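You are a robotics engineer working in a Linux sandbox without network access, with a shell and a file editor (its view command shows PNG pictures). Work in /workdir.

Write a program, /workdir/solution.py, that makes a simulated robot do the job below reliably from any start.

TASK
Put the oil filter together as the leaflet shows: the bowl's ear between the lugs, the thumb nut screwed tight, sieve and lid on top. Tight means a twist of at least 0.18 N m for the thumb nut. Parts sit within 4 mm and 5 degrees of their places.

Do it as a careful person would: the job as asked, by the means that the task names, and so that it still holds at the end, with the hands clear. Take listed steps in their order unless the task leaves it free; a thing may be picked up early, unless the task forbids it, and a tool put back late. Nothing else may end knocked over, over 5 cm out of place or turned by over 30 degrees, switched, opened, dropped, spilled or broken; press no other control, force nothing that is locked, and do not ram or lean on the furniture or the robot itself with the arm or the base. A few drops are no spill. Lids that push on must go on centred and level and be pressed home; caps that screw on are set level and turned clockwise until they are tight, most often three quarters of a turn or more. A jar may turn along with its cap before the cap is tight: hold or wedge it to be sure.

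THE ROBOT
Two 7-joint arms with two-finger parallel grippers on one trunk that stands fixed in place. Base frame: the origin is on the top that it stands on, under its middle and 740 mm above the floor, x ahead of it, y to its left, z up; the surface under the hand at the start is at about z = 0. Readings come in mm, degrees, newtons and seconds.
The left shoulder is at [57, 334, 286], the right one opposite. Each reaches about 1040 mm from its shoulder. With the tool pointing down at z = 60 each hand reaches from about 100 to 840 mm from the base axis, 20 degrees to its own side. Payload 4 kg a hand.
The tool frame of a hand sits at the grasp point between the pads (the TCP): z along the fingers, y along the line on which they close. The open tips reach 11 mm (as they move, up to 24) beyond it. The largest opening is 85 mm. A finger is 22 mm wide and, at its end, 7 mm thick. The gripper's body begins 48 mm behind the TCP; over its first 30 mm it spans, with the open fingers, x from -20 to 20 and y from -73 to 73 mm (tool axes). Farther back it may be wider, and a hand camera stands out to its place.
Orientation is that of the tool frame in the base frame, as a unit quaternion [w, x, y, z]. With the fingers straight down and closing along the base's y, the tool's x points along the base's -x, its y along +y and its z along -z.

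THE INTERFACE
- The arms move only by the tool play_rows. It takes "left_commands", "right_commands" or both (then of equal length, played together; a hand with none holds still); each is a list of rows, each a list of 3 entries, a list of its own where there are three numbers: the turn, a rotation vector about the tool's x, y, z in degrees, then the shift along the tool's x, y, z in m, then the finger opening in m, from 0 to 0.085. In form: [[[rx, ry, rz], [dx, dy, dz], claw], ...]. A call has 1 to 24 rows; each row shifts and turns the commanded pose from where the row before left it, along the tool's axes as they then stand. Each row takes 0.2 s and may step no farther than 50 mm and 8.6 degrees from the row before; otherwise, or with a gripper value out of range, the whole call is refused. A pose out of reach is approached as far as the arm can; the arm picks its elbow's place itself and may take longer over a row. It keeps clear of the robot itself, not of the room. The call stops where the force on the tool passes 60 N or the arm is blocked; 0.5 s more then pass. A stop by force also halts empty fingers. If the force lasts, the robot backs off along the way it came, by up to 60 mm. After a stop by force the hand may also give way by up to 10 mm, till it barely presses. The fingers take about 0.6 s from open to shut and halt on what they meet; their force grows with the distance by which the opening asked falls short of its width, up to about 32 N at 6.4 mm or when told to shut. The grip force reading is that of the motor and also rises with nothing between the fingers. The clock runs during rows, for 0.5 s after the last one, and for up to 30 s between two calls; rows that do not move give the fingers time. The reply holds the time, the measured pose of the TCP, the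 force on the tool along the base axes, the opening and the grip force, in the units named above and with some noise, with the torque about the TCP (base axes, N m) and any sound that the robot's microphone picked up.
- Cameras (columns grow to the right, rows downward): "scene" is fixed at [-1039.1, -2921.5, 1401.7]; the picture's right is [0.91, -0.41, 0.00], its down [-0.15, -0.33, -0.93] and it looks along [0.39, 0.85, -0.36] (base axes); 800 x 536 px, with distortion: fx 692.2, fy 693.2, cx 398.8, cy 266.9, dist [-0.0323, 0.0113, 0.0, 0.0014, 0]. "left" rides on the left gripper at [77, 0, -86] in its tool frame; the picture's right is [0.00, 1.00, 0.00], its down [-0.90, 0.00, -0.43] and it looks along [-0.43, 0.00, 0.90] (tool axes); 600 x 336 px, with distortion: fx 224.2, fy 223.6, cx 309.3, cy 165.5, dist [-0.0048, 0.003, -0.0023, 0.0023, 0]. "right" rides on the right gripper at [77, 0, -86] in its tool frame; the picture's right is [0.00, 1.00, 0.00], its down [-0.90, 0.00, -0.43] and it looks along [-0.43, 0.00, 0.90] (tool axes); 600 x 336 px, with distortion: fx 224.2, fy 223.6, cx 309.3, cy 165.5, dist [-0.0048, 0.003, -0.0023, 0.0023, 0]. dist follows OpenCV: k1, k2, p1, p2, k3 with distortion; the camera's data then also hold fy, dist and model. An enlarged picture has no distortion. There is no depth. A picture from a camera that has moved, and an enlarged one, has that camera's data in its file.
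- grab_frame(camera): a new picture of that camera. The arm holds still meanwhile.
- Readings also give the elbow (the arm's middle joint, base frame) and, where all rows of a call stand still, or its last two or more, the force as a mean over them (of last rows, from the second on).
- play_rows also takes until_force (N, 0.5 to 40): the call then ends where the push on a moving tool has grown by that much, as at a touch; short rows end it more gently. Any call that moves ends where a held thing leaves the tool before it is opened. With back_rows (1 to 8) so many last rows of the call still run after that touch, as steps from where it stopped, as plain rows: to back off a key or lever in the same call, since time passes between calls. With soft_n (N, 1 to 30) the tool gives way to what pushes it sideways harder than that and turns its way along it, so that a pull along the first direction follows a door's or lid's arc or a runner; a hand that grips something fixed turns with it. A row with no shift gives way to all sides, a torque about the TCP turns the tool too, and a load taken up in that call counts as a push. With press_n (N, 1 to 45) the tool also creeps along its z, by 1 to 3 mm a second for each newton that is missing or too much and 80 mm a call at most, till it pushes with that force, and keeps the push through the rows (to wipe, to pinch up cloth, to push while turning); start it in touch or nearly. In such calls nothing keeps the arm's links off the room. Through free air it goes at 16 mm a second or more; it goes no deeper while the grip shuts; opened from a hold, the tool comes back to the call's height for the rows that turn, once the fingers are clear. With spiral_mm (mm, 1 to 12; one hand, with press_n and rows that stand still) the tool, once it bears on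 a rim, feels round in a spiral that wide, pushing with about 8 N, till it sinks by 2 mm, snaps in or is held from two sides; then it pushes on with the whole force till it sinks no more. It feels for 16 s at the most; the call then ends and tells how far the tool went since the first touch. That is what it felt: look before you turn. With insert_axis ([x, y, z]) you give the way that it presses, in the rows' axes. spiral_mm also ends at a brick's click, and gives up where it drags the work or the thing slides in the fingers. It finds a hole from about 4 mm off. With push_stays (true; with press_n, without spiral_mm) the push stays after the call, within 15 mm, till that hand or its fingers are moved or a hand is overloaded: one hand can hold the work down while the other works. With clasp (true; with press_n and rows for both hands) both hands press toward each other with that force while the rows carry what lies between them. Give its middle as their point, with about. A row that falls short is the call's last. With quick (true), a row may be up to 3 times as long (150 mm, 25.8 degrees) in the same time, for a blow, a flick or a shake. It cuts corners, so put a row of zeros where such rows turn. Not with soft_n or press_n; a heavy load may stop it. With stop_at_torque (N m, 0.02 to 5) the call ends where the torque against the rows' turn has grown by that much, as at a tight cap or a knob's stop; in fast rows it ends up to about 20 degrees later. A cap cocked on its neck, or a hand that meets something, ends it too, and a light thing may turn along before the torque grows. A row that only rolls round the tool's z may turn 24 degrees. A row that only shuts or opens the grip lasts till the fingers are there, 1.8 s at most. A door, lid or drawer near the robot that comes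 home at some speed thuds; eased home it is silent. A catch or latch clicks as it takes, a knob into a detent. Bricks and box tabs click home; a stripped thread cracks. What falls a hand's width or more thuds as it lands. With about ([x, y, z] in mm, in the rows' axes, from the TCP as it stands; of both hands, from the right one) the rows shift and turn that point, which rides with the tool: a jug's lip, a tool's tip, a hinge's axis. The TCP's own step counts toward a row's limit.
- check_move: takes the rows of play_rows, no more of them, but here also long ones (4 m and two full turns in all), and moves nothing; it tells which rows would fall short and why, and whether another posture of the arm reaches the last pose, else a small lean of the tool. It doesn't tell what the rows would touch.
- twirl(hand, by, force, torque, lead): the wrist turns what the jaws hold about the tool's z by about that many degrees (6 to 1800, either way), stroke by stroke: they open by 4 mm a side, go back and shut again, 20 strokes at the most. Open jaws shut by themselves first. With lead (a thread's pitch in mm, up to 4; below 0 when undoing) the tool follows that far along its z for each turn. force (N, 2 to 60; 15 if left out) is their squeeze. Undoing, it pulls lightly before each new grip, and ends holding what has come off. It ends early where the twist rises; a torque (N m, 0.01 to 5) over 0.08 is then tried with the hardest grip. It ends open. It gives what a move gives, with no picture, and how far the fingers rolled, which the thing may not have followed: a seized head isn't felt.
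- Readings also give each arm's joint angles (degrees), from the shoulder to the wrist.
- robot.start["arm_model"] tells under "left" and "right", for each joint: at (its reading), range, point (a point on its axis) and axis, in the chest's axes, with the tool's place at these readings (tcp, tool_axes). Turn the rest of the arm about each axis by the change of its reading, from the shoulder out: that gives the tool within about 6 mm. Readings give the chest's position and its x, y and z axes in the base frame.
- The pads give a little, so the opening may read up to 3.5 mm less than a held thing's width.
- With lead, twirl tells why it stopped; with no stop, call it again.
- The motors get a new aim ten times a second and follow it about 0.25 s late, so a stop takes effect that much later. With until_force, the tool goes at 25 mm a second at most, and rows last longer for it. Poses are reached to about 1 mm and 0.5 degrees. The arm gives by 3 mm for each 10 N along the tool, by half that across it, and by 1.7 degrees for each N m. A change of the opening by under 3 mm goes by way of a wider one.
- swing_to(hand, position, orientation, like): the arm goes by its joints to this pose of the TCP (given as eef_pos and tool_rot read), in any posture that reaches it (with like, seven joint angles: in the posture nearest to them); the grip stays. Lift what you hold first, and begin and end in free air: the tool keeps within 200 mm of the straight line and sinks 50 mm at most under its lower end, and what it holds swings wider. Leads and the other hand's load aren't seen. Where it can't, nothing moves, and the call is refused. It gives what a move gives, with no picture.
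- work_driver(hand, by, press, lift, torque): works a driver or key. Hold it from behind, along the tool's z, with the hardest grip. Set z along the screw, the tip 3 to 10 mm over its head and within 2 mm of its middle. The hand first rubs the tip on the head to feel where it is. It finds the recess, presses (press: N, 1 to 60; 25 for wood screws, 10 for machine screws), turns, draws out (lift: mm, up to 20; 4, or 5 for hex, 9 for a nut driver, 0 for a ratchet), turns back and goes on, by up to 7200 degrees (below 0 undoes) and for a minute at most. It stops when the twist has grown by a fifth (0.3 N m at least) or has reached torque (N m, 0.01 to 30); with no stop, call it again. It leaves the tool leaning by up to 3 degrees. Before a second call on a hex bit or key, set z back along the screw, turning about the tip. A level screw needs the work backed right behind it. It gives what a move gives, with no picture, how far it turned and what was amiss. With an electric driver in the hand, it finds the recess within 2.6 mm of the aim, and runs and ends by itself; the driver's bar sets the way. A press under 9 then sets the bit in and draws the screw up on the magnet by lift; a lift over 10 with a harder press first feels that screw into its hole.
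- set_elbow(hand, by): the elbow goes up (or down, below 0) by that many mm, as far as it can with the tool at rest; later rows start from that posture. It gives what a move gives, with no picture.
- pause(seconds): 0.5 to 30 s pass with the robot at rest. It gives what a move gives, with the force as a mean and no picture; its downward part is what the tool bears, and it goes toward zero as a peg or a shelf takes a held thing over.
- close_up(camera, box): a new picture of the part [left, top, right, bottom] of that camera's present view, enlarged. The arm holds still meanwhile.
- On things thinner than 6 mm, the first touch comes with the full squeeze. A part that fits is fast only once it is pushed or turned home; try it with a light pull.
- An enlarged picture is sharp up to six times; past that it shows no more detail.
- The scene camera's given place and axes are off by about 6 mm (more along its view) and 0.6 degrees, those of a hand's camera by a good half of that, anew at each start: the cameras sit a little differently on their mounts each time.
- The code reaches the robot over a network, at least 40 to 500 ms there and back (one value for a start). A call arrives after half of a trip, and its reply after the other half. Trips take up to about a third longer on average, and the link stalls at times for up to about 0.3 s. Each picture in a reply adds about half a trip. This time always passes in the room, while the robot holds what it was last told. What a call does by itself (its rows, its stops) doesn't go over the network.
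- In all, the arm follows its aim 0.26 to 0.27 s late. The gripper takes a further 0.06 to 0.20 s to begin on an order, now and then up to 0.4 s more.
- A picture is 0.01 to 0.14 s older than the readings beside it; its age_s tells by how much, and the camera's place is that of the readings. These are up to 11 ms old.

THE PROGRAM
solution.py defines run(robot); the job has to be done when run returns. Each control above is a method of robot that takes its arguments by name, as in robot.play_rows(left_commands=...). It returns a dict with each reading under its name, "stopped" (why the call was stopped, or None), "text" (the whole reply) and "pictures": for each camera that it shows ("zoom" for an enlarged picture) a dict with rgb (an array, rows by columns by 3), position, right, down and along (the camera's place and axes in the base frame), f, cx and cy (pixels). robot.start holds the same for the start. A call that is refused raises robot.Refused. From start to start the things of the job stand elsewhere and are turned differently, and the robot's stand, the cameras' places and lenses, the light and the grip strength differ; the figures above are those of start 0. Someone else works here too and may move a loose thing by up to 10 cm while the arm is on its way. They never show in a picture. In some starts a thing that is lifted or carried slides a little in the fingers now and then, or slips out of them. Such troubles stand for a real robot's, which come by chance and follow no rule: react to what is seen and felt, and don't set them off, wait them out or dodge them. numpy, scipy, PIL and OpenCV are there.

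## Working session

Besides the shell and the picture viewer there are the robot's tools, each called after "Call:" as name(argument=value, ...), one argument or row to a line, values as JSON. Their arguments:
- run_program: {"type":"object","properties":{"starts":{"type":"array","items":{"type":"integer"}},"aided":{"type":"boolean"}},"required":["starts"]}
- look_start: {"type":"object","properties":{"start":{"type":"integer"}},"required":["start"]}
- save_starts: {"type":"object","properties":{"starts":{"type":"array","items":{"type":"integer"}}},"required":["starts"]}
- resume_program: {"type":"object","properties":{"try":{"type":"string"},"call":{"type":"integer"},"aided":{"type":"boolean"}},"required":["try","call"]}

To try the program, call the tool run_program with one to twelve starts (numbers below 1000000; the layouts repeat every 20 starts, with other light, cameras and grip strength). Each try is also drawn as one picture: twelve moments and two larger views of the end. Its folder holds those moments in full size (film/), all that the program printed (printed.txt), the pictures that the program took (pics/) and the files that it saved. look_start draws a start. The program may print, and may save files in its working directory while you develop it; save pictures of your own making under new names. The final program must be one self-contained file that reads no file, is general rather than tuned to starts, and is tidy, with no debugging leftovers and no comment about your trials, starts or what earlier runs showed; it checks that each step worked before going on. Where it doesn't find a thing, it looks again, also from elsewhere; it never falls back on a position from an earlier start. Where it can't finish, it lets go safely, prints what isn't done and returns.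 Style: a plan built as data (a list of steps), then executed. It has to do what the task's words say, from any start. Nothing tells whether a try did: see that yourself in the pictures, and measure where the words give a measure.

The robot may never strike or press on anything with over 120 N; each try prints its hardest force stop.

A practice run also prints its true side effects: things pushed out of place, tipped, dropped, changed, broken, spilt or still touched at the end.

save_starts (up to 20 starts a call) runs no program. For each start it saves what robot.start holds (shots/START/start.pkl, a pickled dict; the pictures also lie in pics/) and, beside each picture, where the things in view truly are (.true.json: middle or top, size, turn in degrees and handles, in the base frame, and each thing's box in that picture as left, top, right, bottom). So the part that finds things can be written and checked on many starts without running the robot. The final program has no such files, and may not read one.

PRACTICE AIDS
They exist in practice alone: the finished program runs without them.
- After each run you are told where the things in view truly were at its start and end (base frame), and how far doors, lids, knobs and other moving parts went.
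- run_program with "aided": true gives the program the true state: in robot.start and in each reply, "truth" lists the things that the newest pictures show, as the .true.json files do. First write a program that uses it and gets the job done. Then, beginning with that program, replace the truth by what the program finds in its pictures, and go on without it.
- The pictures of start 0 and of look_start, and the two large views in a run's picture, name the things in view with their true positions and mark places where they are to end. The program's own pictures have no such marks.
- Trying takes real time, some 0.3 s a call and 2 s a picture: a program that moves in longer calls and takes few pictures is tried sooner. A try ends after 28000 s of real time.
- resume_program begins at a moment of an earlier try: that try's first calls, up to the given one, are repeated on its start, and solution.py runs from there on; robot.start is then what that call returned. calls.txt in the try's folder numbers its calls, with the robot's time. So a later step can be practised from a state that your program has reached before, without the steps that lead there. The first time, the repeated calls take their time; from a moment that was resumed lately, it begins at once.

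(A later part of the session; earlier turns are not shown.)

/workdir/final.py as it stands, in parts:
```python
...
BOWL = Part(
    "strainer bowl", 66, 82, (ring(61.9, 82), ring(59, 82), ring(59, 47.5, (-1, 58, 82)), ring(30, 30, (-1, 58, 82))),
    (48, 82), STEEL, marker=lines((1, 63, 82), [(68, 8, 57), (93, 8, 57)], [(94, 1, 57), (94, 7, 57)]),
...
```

```bash
cd /workdir; for s in 187 190 191 193; do echo == $s; n=$(grep -n "DROP" runs/030_start$s/log.txt | tail -1 | cut -d: -f1); tail -n +$n runs/030_start$s/log.txt | grep "anyfit\|>>>\|^set_upright\|fit .*\(lid\|sieve\)" | sed 's/oil pot //; s/crumb //; s/spin [-0-9.]* //; s/  */ /g' | awk '{k=$0} k!=p{print} {p=k}' | head -22 | cut -c1-140; done
```

```text
== 187
>>> DROP sieve row 14/18 at [319. 19. 147.] off pile 136 call 110
>>> set the sieve on the bowl: dropped on purpose
 anyfit sieve 3 None true ([331.0, 67.0, 63.0], 80) 47s
 anyfit sieve 3 None true ([331.0, 67.0, 63.0], 80) 29s
 anyfit sieve 3 None true ([331.0, 67.0, 63.0], 80) 18s
 anyfit sieve 3 None true ([331.0, 67.0, 63.0], 80) 22s
 anyfit sieve 3 None true ([331.0, 67.0, 63.0], 80) 28s
 anyfit sieve 3 None true ([331.0, 67.0, 63.0], 80) 17s
>>> set the sieve on the bowl: swing_to was refused: it found no way there; nothing moved
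 anyfit sieve 3 None true ([331.0, 67.0, 63.0], 80) 16s
 anyfit sieve 3 None true ([331.0, 67.0, 63.0], 80) 17s
 anyfit sieve 3 None true ([331.0, 67.0, 63.0], 80) 15s
 anyfit sieve 3 None true ([331.0, 67.0, 63.0], 80) 20s
 anyfit sieve 3 None true ([331.0, 67.0, 63.0], 80) 16s
 anyfit sieve 3 None true ([331.0, 67.0, 63.0], 80) 17s
 anyfit sieve 3 None true ([331.0, 67.0, 63.0], 80) 16s
 anyfit sieve 3 [330.3 68. 62.2] tilt 80 true ([331.0, 67.0, 63.0], 80) 17s
set_upright sieve
 fit sieve [201.23 39.88 4.78] tilt 4.4 sup 0.85 seen 1.00 err [ 0.1 0.9 -0.3] ttilt 5 tyaw -58.0
 fit sieve [201.61 39.49 5.1 ] tilt 12.8 sup 0.50 seen 0.88 err [-0.3 2.2 -0.2] ttilt 5 tyaw -58.0
 fit sieve [201.02 39.96 5.19] tilt 4.6 sup 0.90 seen 1.00 err [-0. 1. 0.2] ttilt 5 tyaw -58.0
 fit sieve [201.3 40.02 5.06] tilt 4.5 sup 0.89 seen 1.00 err [0.2 1. 0. ] ttilt 5 tyaw -58.0
== 190
>>> DROP lid row 13/17 at [175. 203. 162.] off pile 134 call 143
>>> put the lid on: dropped on purpose
 anyfit lid 3 None true ([59.0, 74.0, 22.0], 150) 15s
>>> put the lid on: the left hand was held up: it fell short
 anyfit lid 3 None true ([59.0, 74.0, 22.0], 150) 15s
 anyfit lid 3 None true ([59.0, 74.0, 22.0], 150) 13s
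 anyfit lid 3 None true ([59.0, 74.0, 22.0], 150) 11s
 fit lid [45.59 72.12 4.86] tilt 26.3 sup 0.47 seen 1.00 err [-15.9 -9.7 -0.6] ttilt 150 tyaw -112.0
 anyfit lid 3 None true ([59.0, 74.0, 22.0], 150) 12s
>>> put the lid on: can't find the lid
 anyfit lid 3 None true ([59.0, 74.0, 22.0], 150) 12s
 anyfit lid 3 None true ([59.0, 74.0, 22.0], 150) 11s
 anyfit lid 3 None true ([59.0, 74.0, 22.0], 150) 12s
 anyfit lid 3 None true ([59.0, 74.0, 22.0], 150) 14s
 fit lid [40.94 72.72 -1.79] tilt 25.0 sup 0.40 seen 1.00 err [-20.1 -8.8 -7. ] ttilt 150 tyaw -112.0
 anyfit lid 3 None true ([59.0, 74.0, 22.0], 150) 13s
>>> put the lid on: can't find the lid
>>> Not done: put the lid on; take the hands clear
== 191
>>> DROP lid row 7/11 at [285. 247. 161.] off pile 135 call 151
>>> put the lid on: dropped on purpose
 fit lid [406.35 225.88 20.71] tilt 0.2 sup 0.78 seen 1.00 err [ 1.3 0.9 20.2] ttilt 180 tyaw -68.0
 fit lid [406.33 225.86 20.81] tilt 0.0 sup 0.78 seen 1.00 err [ 1.3 0.9 20.3] ttilt 180 tyaw -68.0
 fit lid [406.24 225.76 21.06] tilt 1.8 sup 0.79 seen 1.00 err [ 0.9 1.3 20.6] ttilt 180 tyaw -68.0
 fit lid [406.28 225.67 20.95] tilt 0.0 sup 0.78 seen 1.00 err [ 1.3 0.7 20.5] ttilt 180 tyaw -68.0
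 fit lid [405.79 225.66 20.69] tilt 0.2 sup 0.78 seen 1.00 err [ 0.7 0.6 20.2] ttilt 180 tyaw -68.0
 fit lid [405.8 225.68 20.6 ] tilt 0.0 sup 0.77 seen 1.00 err [ 0.8 0.7 20.1] ttilt 180 tyaw -68.0
>>> put the lid on: the fingers missed the lid
 fit lid [405.81 221.44 11.26] tilt 18.0 sup 0.44 seen 1.00 err [1.2 2.2 9.9] ttilt 180 tyaw -68.0
 anyfit lid 3 [404.9 225.9 30.5] tilt 10 true ([405.0, 225.0, 19.0], 180) 16s
 fit lid [405.63 225.51 20.83] tilt 2.6 sup 0.79 seen 1.00 err [ 0. -0.1 20.3] ttilt 180 tyaw -68.0
 fit lid [405.65 225.74 20.24] tilt 0.2 sup 0.78 seen 1.00 err [ 0.6 0.8 19.7] ttilt 180 tyaw -68.0
 fit lid [405.68 225.73 20.34] tilt 0.0 sup 0.77 seen 1.00 err [ 0.7 0.7 19.8] ttilt 180 tyaw -68.0
>>> put the lid on: the fingers missed the lid
 fit lid [411.74 226.17 2.4 ] tilt 21.8 sup 0.44 seen 1.00 err [ 7. -5.7 0.6] ttilt 180 tyaw -68.0
 anyfit lid 3 None true ([405.0, 225.0, 19.0], 180) 24s
 fit lid [406.73 220.66 8.91] tilt 17.1 sup 0.46 seen 1.00 err [ 3.3 -9.6 7.6] ttilt 180 tyaw -68.0
 anyfit lid 3 [404.7 225.8 30.6] tilt 11 true ([405.0, 225.0, 19.0], 180) 13s
 fit lid [405.4 225.85 20.68] tilt 2.6 sup 0.79 seen 1.00 err [-0.3 0.4 20.2] ttilt 180 tyaw -68.0
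 fit lid [405.72 225.4 20.78] tilt 0.3 sup 0.78 seen 1.00 err [ 0.7 0.5 20.3] ttilt 180 tyaw -68.0
 fit lid [405.75 225.38 20.76] tilt 0.0 sup 0.78 seen 1.00 err [ 0.7 0.4 20.3] ttilt 180 tyaw -68.0
== 193
>>> DROP sieve row 10/19 at [358. 167. 148.] off pile 30 call 163
>>> set the sieve on the bowl: dropped on purpose
 fit sieve [364.94 194.1 118.9 ] tilt 3.7 sup 0.44 seen 0.96 err [ -93.2 -143.7 113.9] ttilt 174 tyaw 58.0
 fit sieve [356.95 216.86 12.72] tilt 10.3 sup 0.19 seen 0.94 err [-103.9 -119.7 7.5] ttilt 174 tyaw 58.0
 fit sieve [460.23 341.93 5.05] tilt 13.9 sup 0.40 seen 1.03 err [ 0.1 1. -0.3] ttilt 174 tyaw 58.0
 fit sieve [364.7 195.23 119.3 ] tilt 4.6 sup 0.47 seen 0.94 err [ -93.5 -142.1 114.3] ttilt 174 tyaw 58.0
 fit sieve [459.73 341.77 7.27] tilt 12.9 sup 0.45 seen 1.00 err [-0.3 1.1 1.9] ttilt 174 tyaw 58.0
 fit sieve [354.02 215.8 11.15] tilt 12.1 sup 0.17 seen 0.95 err [-107.5 -121.3 5.9] ttilt 174 tyaw 58.0
 anyfit sieve 3 None true ([459.0, 338.0, 18.0], 174) 34s
 fit sieve [458.53 339.52 4.42] tilt 6.0 sup 0.45 seen 1.01 err [ 0.1 0.3 -0.7] ttilt 174 tyaw 58.0
 fit sieve [369.99 172.87 123.45] tilt 0.2 sup 0.68 seen 0.89 err [ -89. -165.1 118.5] ttilt 174 tyaw 58.0
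 fit sieve [369.93 173.37 122.99] tilt 0.0 sup 0.68 seen 0.89 err [ -89.1 -164.6 118. ] ttilt 174 tyaw 58.0
 fit sieve [365.33 193.63 122.25] tilt 3.9 sup 0.51 seen 1.00 err [ -93.7 -143.5 117.2] ttilt 174 tyaw 58.0
 fit sieve [366.34 193.86 127.98] tilt 3.3 sup 0.50 seen 0.98 err [ -93.3 -143.8 123. ] ttilt 174 tyaw 58.0
 fit sieve [357.53 218.17 9.65] tilt 12.5 sup 0.17 seen 0.91 err [-101.3 -117. 4.3] ttilt 174 tyaw 58.0
 fit sieve [460.16 341.09 3.67] tilt 11.5 sup 0.42 seen 1.09 err [ 0.2 0.7 -1.6] ttilt 174 tyaw 58.0
 fit sieve [366.01 194.73 127.89] tilt 3.1 sup 0.57 seen 1.00 err [ -93.7 -143.1 122.9] ttilt 174 tyaw 58.0
 fit sieve [364.17 195.28 122.45] tilt 3.5 sup 0.48 seen 1.00 err [ -94.5 -142. 117.4] ttilt 174 tyaw 58.0
 fit sieve [365.01 196.42 118.68] tilt 3.6 sup 0.43 seen 1.00 err [ -93.5 -141. 113.7] ttilt 174 tyaw 58.0
 fit sieve [459.44 340.5 5.3 ] tilt 10.5 sup 0.43 seen 1.07 err [-0.4 0.3 0.1] ttilt 174 tyaw 58.0
 fit sieve [357.41 216.42 -3.04] tilt 13.1 sup 0.17 seen 0.89 err [-100.4 -118.9 -8.4] ttilt 174 tyaw 58.0
 fit sieve [363.48 197.19 108.62] tilt 8.9 sup 0.50 seen 0.93 err [ -93.9 -142. 103.5] ttilt 174 tyaw 58.0
```

```bash
cd /workdir && for r in "188:sit right" "185:sit right" "189:met some"; do s=${r%:*}; n=$(grep -n ">>>.*${r#*:}" runs/030_start$s/log.txt | head -1 | cut -d: -f1); echo "== $s"; sed -n "$((n-19)),$((n+14))p" runs/030_start$s/log.txt | grep -v "miss " | sed -e "s/{'until_force': 5.0}/UF/; s/  */ /g; s/strainer //; s/T \[.*dE//" | cut -c1-130; done
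```

```text
== 188
 #101 l play 5 UF t=268.1 [216.1 229.2 122. ] roll -59 lean 22.2 w 7.9 F [ 0.1 -0.3 -1.6]  69 
 #102 l close_up
 fit bowl [214.46 237.16 57.99] tilt 2.4 spin -5.62 sup 0.90 seen 0.14 err [-1.6 -0.6 -3. ] ttilt 0 tyaw -10.0
 spin bowl None
 #103 l play 1 t=270.8 [217.8 228.7 124.9] roll -58 lean 24.4 w 7.9 F [-0.3 0.3 -2.7]  72 
insert bowl 
 #104 l play 14 UF t=273.8 [217.6 228.2 114.6] roll -58 lean 24.3 w 7.9 F [ 0.1 -0.6 -0.4]  76 STOP stopped in row 11 (left hand):
 -> insert False
 #105 l play 2 t=275.1 [217.8 229.4 134.3] roll -59 lean 24.1 w 7.9 F [ 0.5 -0.5 -2.3]  70 
sight_base bowl 
 #106 l play 10 t=278.2 [352.6 255.1 198.5] roll -75 lean 24.5 w 7.9 F [-0.7 -1. -0.2]  57 
 #107 l close_up
 fit bowl [352.86 269.96 129.05] tilt 7.5 spin -3.67 sup 0.31 seen 0.52 err [-0.1 -0.1 -9.3] ttilt 1 tyaw -7.0
 fit bowl [353.84 258.26 118.55] tilt 2.2 spin -3.70 sup 0.33 seen 0.71 err [ 0.6 -7.8 -19.5] ttilt 1 tyaw -7.0
>>> set the bowl in the pot, its ear between the lugs: the bowl doesn't sit right in the fingers
let_go
set_down
 #108 l play 24 t=287.2 [189.9 462.2 128.6] roll -30 lean 20.2 w 7.9 F [ 0.3 -0.3 -1.6]  5 
 #109 l play 2 t=288.5 [190.5 462. 82.9] roll -30 lean 20.2 w 7.9 F [-0.5 -0.1 -1.8]  14 
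 #110 l play 7 UF t=290.7 [191.3 461.3 71.9] roll -29 lean 20.3 w 7.9 F [ 0.3 0.1 -2.4]  13 STOP stopped in row 6 (left hand): the
 #111 l play 1 t=292.1 [190.7 461.8 71.7] roll -30 lean 20.2 w 15.6 F [ 0.1 0.1 -0.3]  13 
 #112 l play 6 t=294.4 [190.4 461.9 156.6] roll -30 lean 20.1 w 15.6 F [-0.7 -0.2 -0.4]  4 
recover bowl
 #113 l play 1 t=296.1 [190.6 462. 156.9] roll -30 lean 20.2 w 85.3 F [ 0.5 -0.9 0.3]  4 
 #114 l play 19 t=301.0 [144. 481.4 283.1] roll -90 lean 15.1 w 85.3 F [0. 0.5 0.4]  66 
 #115 l grab_frame
== 185
 spin bowl -98.37
 #156 r play 1 t=331.8 [355.5 188.8 122.2] roll -113 lean 18.7 w 8.1 F [-0.3 -0.8 -1.8]  1 
 #157 r close_up
 fit bowl [351.89 194.57 61.57] tilt 0.4 spin -99.38 sup 0.76 seen 0.27 err [ 0.4 -0.1 0.6] ttilt 1 tyaw -97.0
 spin bowl -99.31
 #158 r play 1 t=333.8 [354.7 188.5 121.4] roll -112 lean 18.1 w 8.1 F [ 0.4 0.3 -1.1]  3 
insert bowl 
 #159 r play 15 UF t=336.6 [354.7 189.2 111.4] roll -112 lean 18.1 w 8.1 F [ 0.2 -0.4 -1.5]  2 STOP stopped in row 11 (right hand)
 -> insert False
 #160 r play 2 t=337.7 [354.2 188.9 130.9] roll -113 lean 18.0 w 8.1 F [ 0.5 -0.3 -1.9]  3 
sight_base bowl 
 #161 r play 8 t=340.0 [228.1 134.2 194.3] roll -126 lean 18.1 w 8.1 F [ 0. 0.7 -1.6]  2 
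 #162 r close_up
 fit bowl [221.63 146.27 129.61] tilt 6.7 spin -102.98 sup 0.35 seen 0.46 err [-1.4 1.8 -5.7] ttilt 6 tyaw -100.0
 fit bowl [214.67 151.66 128.2 ] tilt 14.6 spin -103.72 sup 0.32 seen 0.57 err [-4.4 3.2 -8.1] ttilt 6 tyaw -100.0
>>> set the bowl in the pot, its ear between the lugs: the bowl doesn't sit right in the fingers
let_go
set_down
 #163 r play 10 t=345.2 [156.8 154.8 75.1] roll -119 lean 19.9 w 8.1 F [ 0.2 0. -1.8]  28 
 #164 r play 6 UF t=347.1 [157.8 155. 60.7] roll -119 lean 19.9 w 8.1 F [-0.2 -0.5 1.6]  30 
 #165 r play 1 t=348.5 [157.8 154.7 60.9] roll -119 lean 19.8 w 16.4 F [ 0.7 0.7 -0.5]  28 
 #166 r play 7 t=350.5 [158. 155.7 154.9] roll -119 lean 19.9 w 16.4 F [-0.8 -0.3 0.5]  14 
recover bowl
 #167 r play 1 t=352.0 [158. 155.6 154.9] roll -119 lean 19.8 w 84.7 F [-0.3 0. 0.7]  14 
 #168 r play 19 t=356.5 [103.1 155.7 276.2] roll -81 lean 15.1 w 84.7 F [-1.4 0.4 0.7]  9 
 #169 r grab_frame
== 189
 #63 l close_up
 fit bowl [184.62 487.8 7.77] tilt 0.4 spin -0.00 sup 0.82 seen 1.00 err [-0.1 -0.2 -0.2] ttilt 0 tyaw 32.0
 fit bowl [184.32 487.53 7.82] tilt 0.0 spin 0.00 sup 0.81 seen 1.00 err [-0.2 -0.3 -0.2] ttilt 0 tyaw 32.0
 spin bowl 32.11
plan_grasp bowl 
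 -> left [186.43 491.17 71.21] roll 8 lean 10 0.4s
 #64 l set_ 0 {'hand': 'left', 'by': 300} t=158.7 [135.7 494.9 264. ] roll -74 lean 15.1 w 85.2 F [ 0.5 1.2 -0.3]  75 
 text ['left hand out of reach, approached as far as the arm can: row 1']
 #65 l play 20 t=163.3 [184.9 489.9 157.7] roll 8 lean 9.9 w 85.2 F [-0.4 -0.3 -0.2]  2 
 #66 l close_up
 fit bowl [183.89 488.47 7.87] tilt 0.4 spin 32.10 sup 0.88 seen 1.00 err [-0.7 0.3 -0.1] ttilt 0 tyaw 32.0
 fit bowl [183.7 487.83 7.54] tilt 0.0 spin 32.11 sup 0.86 seen 1.00 err [-0.9 -0. -0.5] ttilt 0 tyaw 32.0
 #67 l play 1 t=166.9 [184.7 491.1 158.4] roll 8 lean 9.9 w 20.4 F [-0.7 0.5 -0.5]  3 
 #68 l play 1 t=167.8 [185.8 492.2 125.2] roll 8 lean 10.0 w 20.4 F [-0.2 0.6 -0.5]  8 
 #69 l play 24 UF t=173.2 [185.7 490.3 79.8] roll 8 lean 10.0 w 20.4 F [-0.7 -0.1 0.4]  11 
 #70 l play 4 UF t=174.7 [185.6 489.9 75.7] roll 8 lean 10.0 w 20.4 F [0.5 0.7 0.8]  8 STOP stopped in row 4 (left hand): the forc
>>> set the bowl in the pot, its ear between the lugs: the fingers met something beside the bowl
let_go
 #71 l play 6 t=176.6 [186.3 490.5 155.6] roll 8 lean 10.0 w 20.4 F [-0.5 -0.2 0.1]  3 
recover bowl
 #72 l play 1 t=178.1 [186. 490.1 155.6] roll 8 lean 10.0 w 85.1 F [ 0. 1.1 -0.8]  3 
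 #73 l play 20 t=182.8 [135.6 494.7 283.5] roll -74 lean 15.1 w 85.1 F [0. 0.1 0.3]  87 
 #74 l grab_frame
 #75 l close_up
 fit bowl [245.71 481.2 8.04] tilt 0.1 spin 32.11 sup 0.80 seen 0.96 err [0.2 0.1 0. ] ttilt 0 tyaw 31.0
 fit bowl [245.62 481.11 8.08] tilt 0.0 spin 32.11 sup 0.80 seen 1.00 err [0.2 0.1 0.1] ttilt 0 tyaw 31.0
 -> recover False
pick bowl
hover bowl
```

```bash
cd /workdir && ls && wc -l src/*.py && cat mk.sh && awk 'length>120 {print FILENAME": "FNR": "length}' src/[a-f]_*.py
```

```text
__pycache__
dev.py
e1.py
e10.py
e11.py
e12.py
e13.py
e2.py
e3.py
e4.py
e5.py
e6.py
e7.py
e8.py
e9.py
final.py
fv.py
geo.py
held.py
lg.sh
lib0.py
lib1.py
mk.sh
mont.py
mounts.pkl
pics
pv.py
runs
shots
solution.py
src
src_bak1
src_bak2
src_bak3
src_bak4
start0
sub.py
t_a.py
t_any.py
t_any2.py
t_any3.py
t_b.py
t_bias.py
t_c.py
t_cal.py
t_col.py
t_d.py
t_drop.py
t_e.py
t_f.py
t_fit.py
t_flip.py
t_flip2.py
t_g.py
t_heap.py
t_heap2.py
t_lf.py
t_lf2.py
t_m.py
t_m1.py
t_n2.py
t_nut.py
t_nutins.py
t_p.py
t_pot.py
t_pot2.py
t_rz.py
t_rz2.py
t_rz3.py
t_sits.py
t_sits2.py
t_slip.py
t_spin.py
t_spin2.py
t_spin3.py
t_step.py
t_tip.py
t_tip2.py
t_tip3.py
t_up.py
t_w.py
tab.py
v
  111 src/a_base.py
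  150 src/b_parts.py
  383 src/c_view.py
  222 src/d_arm.py
  109 src/e_room.py
  692 src/f_job.py
   65 src/x_dbg.py
   34 src/y_drop.py
 1766 total
#!/bin/bash
cd /workdir; cat src/a_base.py src/b_parts.py src/c_view.py src/d_arm.py src/e_room.py src/f_job.py > final.py
if [ "$1" = final ]; then cp final.py solution.py; else cat final.py src/x_dbg.py "$@" > solution.py; fi
python3 -m py_compile solution.py
src/e_room.py: 50: 121
src/f_job.py: 539: 122
```

```bash
cd /workdir && cat src/a_base.py src/b_parts.py
```

```text
"""Assemble the oil filter as its leaflet shows.

Lengths are in mm, angles in degrees, forces in N, all in the base frame.
A part's own frame has its origin in the middle of its underside, z along its
axis and x toward its ear or handle.
"""
from contextlib import suppress
from dataclasses import astuple, dataclass
from itertools import product

import cv2
import numpy as np
from scipy.spatial.transform import Rotation

# ------------------------------------------------------------------ geometry

UP = np.array([0.0, 0.0, 1.0])


def turn(vector):
    """Rotation matrix of a rotation vector."""
    return cv2.Rodrigues(np.radians(np.asarray(vector, float)))[0]


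def turn_vector(matrix):
    return Rotation.from_matrix(matrix).as_rotvec(degrees=True)


def unit(vector):
    return np.asarray(vector, float) / max(np.linalg.norm(vector), 1e-12)


def cross(a, b):
    return np.array([a[1] * b[2] - a[2] * b[1], a[2] * b[0] - a[0] * b[2], a[0] * b[1] - a[1] * b[0]])


def angle_between(a, b):
    return np.degrees(np.arctan2(np.linalg.norm(cross(a, b)), np.dot(a, b)))


def align(a, b):
    """The shortest rotation that takes direction a to direction b."""
    return turn(unit(cross(a, b)) * angle_between(a, b))


def level(degrees):
    """The horizontal direction with this bearing."""
    return np.array([np.cos(np.radians(degrees)), np.sin(np.radians(degrees)), 0.0])


def bearing(vector):
    return np.degrees(np.arctan2(vector[1], vector[0]))


def wrap(degrees):
    return (degrees + 180.0) % 360.0 - 180.0


def gap(a, b):
    """Horizontal distance."""
    return float(np.hypot(a[0] - b[0], a[1] - b[1]))


class Pose:
    def __init__(self, at, axes=None):
        self.at = np.array(at, float)
        self.axes = np.eye(3) if axes is None else axes

    def __matmul__(self, other):
        return Pose(self.place(other.at), self.axes @ other.axes)

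    def place(self, points):
        return np.asarray(points, float) @ self.axes.T + self.at

    def local(self, points):
        return (np.asarray(points, float) - self.at) @ self.axes

    def inverse(self):
        return Pose(-self.at @ self.axes, self.axes.T)

    def shifted(self, shift):
        return Pose(self.at + shift, self.axes)

    def raised(self, height):
        return self.shifted(UP * height)

    def spun(self, degrees):
        return Pose(self.at, self.axes @ turn([0, 0, degrees]))

    def levelled(self, height):
        """Set upright, about the point at this height on the axis."""
        return Pose(self.place([0, 0, height]) - UP * height, align(self.axis, UP) @ self.axes)

    @property
    def axis(self):
        return self.axes[:, 2]

    @property
    def tilt(self):
        return angle_between(self.axis, UP)

    @property
    def spin(self):
        return bearing(self.axes[:, 0])


def hanging(heading, lean=0.0):
    """Tool axes: fingers down, camera toward `heading`, the tips leant toward the camera's side."""
    return turn([0, 0, heading]) @ np.diag([1.0, -1.0, -1.0]) @ turn([0, lean, 0])


# --------------------------------------------------------------------- parts

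def ring(radius, z, gate=(0, 0, 0), flutes=0.0, count=None):
    """Edge samples of a circle: point, tangent and gate.

    A gate (side, radius, z) hides a sample unless its line of sight passes
    inside (side -1) or outside (side 1) that circle.
    """
    count = count or int(np.clip(2 * radius, 24, 96))
    angle = np.linspace(0, 2 * np.pi, count, endpoint=False)
    reach = radius + flutes * np.cos(12 * angle)
    points = np.stack([reach * np.cos(angle), reach * np.sin(angle), np.full(count, z)], 1)
    along = np.roll(points, -1, 0) - np.roll(points, 1, 0)
    return np.hstack([points, along / np.linalg.norm(along, axis=1)[:, None], np.tile(gate, (count, 1))])


def holes(count, distance, radius, z, gate):
    """Edge samples of a circle of holes."""
    hole = ring(radius, z, gate, count=6)
    return np.vstack([hole + np.r_[distance * level(360 * k / count), np.zeros(6)] for k in range(count)])


def lines(gate, *segments, step=1.0):
    """Edge samples of straight segments and of their mirror images in y."""
    rows = []
    for start, end in np.array(segments, float):
        count = int(np.linalg.norm(end - start) / step) + 1
        for mirror in ([1, 1, 1], [1, -1, 1]):
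            rows.append(np.hstack([np.linspace(start, end, count) * mirror,
                                   np.tile(unit(end - start) * mirror, (count, 1)), np.tile(gate, (count, 1))]))
    return np.vstack(rows)


def drum_edges(part, sight, step):
    """Edge samples of a part's body, counted from its middle, as they show toward any direction."""
    across = unit(cross(UP, sight))
    bore = (part.bore, 0, part.height) if part.small else (part.bore, part.height)
    rows = [ring(radius, z, count=int(2 * np.pi * radius / step) + 2)
            for radius, *ends in (*part.drums, bore) if radius for z in ends]
    rows += [np.r_[side * radius * across + z * UP, UP, 0, 0, 0]
             for radius, low, high in part.drums for z in np.arange(low + 2, high - 1, step) for side in (-1, 1)]
    edges = np.vstack(rows)
    rays = edges[:, None, :3] + np.linspace(1, 1.5 * part.radius, 40)[:, None] * unit(sight)
    radial, z = np.hypot(rays[..., 0], rays[..., 1]), rays[..., 2]
    inside = [(radial < radius - 0.3) & (low + 0.2 < z) & (z < high - 0.2) for radius, low, high in part.drums]
    return edges[~np.any(inside, axis=(0, 2))] - np.r_[part.height / 2 * UP, np.zeros(6)]


@dataclass(frozen=True)
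class Paint:
    """Bounds on a surface's look, beside the rest of the picture."""
    shade: tuple = (0, 9)
    redness: tuple = (-6, 6)
    grain: tuple = (0, 9)


@dataclass(frozen=True)
class Grip:
    width: float         # of what the fingers close on
    z: float             # height of the fingertips over the underside
    radius: float = 0.0  # above 0: they close on the wall, this far from the axis
    slant: int = 30      # how far the hand may lean from the axis of a part that has fallen over


@dataclass(frozen=True, eq=False)
class Part:
    name: str
    radius: float
    height: float
    edges: tuple              # what shows from above, the outline first
    face: tuple               # radius and height at which the paint shows
    paint: Paint = Paint()
    period: float = 0.0       # the turn after which the edges repeat; 0 if they are all round
    marker: object = None     # edges of the ear or handle, which tell how it is turned
    horns: tuple = ()         # what stands out along x: (x, radius, top)
    grips: tuple = ()         # where it can be held, the usual place first
    tubes: tuple = ()         # the room it takes up, if not solid: (inner radius, outer radius, top)
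    drums: tuple = ()         # its body, the widest piece first: (radius, bottom, top)
    bore: float = 0.0         # the radius of its hole or mouth
    busy: tuple = (0, 1)      # how densely edges lie on its face, in contrast to the part below it

    @property
    def grip(self):
        return self.grips[0]

    @property
    def small(self):
        """Whether it goes on the stud, inside the bowl."""
        return self.radius < 40

    @property
    def bulk(self):
        """How much coarser a search for it may be than one for a small part."""
        return 1 if self.small else 2

    def middle(self, pose):
        return pose.place([0, 0, self.height / 2])

    def ground(self, pose):
        """The height of its lowest point."""
        return min(pose.place(ring(radius, z)[:, :3])[:, 2].min() for radius, *ends in self.drums for z in ends)


TEAL, STEEL = Paint(redness=(-60, -6)), Paint(redness=(-6, 30))
SOLID = -99.0  # as an inner radius
POT = Part(
    "oil pot", 66, 100, (ring(65.8, 99.4), ring(63.2, 99.9), ring(63, 4, (-1, 62.5, 100), count=32)), (48, 100), TEAL,
    marker=lines((1, 64, 100), [(72, 14.5, 111), (80, 14.5, 111)], [(72, 8.9, 111), (80, 8.9, 111)],
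                 [(84, 5.5, 90), (103, 5.5, 90)]),
    horns=((74, 17, 112), (100, 14, 97), (-79, 14, 105)), tubes=((63, 66, 100),))
BOWL = Part(
    "strainer bowl", 66, 82, (ring(61.9, 82), ring(59, 82), ring(59, 47.5, (-1, 58, 82)), ring(30, 30, (-1, 58, 82))),
    (48, 82), STEEL, marker=lines((1, 63, 82), [(68, 8, 57), (93, 8, 57)], [(94, 1, 57), (94, 7, 57)]),
    horns=((72, 11, 58), (86, 11, 58)), grips=(Grip(8, 38), Grip(3, 70, radius=60.5, slant=60)),
    tubes=((59, 62, 82), (52, 62, 45), (45, 62, 41), (38, 62, 37), (30, 62, 32), (SOLID, 4, 60)),
    drums=((66, 56, 58), (62, 45, 82), (32.5, 0, 28)), bore=59)
FELT = Part(
    "felt disc", 28.4, 8, (ring(28.4, 7.6), ring(5.25, 8.2)), (23, 8), Paint(shade=(0.7, 9), grain=(0, 0.08)),
    grips=(Grip(56, 1.5),), drums=((28.4, 0, 8),), bore=5.25, busy=(0, 0.19))
CARTRIDGE = Part(
    "charcoal cartridge", 27.5, 22, (ring(27.4, 21.9), ring(5.25, 22.2), ring(27.4, 0.8, (1, 28.5, 22))),
    (18, 22), Paint(shade=(0, 0.6)),
    grips=(Grip(54, 9),), drums=((27.4, 0, 22),), bore=5.25, busy=(0, 0.05))
PLATE = Part(
    "pressure plate", 28.3, 13,
    (ring(28.1, 1.6, (1, 11, 13)), ring(4.75, 12.7), ring(9.8, 12.7), holes(16, 22.9, 2.15, 2, (1, 11, 13))),
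    (23, 2), Paint(shade=(0.35, 9), grain=(0.02, 9)), period=22.5,
    grips=(Grip(20, 3.5),), drums=((28.1, 0, 2), (9.8, 2, 13)), bore=4.75, busy=(0.14, 1))
NUT = Part(
    "thumb nut", 16, 18,
    (ring(15.25, 17.6, (-1, 18, 28), 0.72, 72), ring(4.25, 18.1), ring(14.75, 18.1, (1, 17.5, 28), 0.72, 72),
     ring(15.15, 5.5, (1, 17, 18), 0.72, 72)), (10, 18), Paint(redness=(14, 99)), period=30,
    grips=(Grip(31, 4),), drums=((15.3, 5.5, 18), (9, 0, 5.5)), bore=4.25, busy=(0, 0.12))
SIEVE = Part(
    "crumb sieve", 63.5, 26,
    (ring(54.8, 26), ring(63.45, 14.5, (1, 58.5, 26)), ring(57.5, 26), ring(54.9, 2.2, (-1, 54, 26))), (35, 26), STEEL,
    grips=(Grip(3, 15.5, radius=56.2, slant=60),), drums=((63.45, 12, 14.5), (57.5, 0, 26)), bore=54.8)
LID = Part(
    "oil pot lid", 60, 37, (ring(60, 9, (1, 15, 36)), ring(13.4, 35.8)), (42, 15), TEAL,
    grips=(Grip(27, 24, slant=60),), tubes=((SOLID, 60, 16), (SOLID, 14, 37)),
    drums=((60, 7, 9), (13.4, 28, 36), (53, 0, 7)))
PARTS = (LID, POT, BOWL, SIEVE, NUT, CARTRIDGE, FELT, PLATE)  # the plainest to see first

# The leaflet leans back on its stand. Its frame lies at the middle of its foot, with x toward its back.
LEAFLET_HALF_WIDTH, LEAFLET_DEPTH, LEAFLET_HEIGHT, LEAFLET_SLOPE = 210.0, 196.0, 265.0, np.sqrt(3)
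LEAFLET_EDGES = lines((0, 0, 0), [(4, 0, 6.5), (4, 210, 6.5)], [(4, 210, 6.5), (130, 210, 225)],
                      [(51, 0, 88), (51, 200, 88)], [(95, 0, 164), (95, 200, 164)], [(8, 0, 13), (130, 0, 225)],
                      [(51, 100.5, 88), (130, 100.5, 225)], step=10)
```

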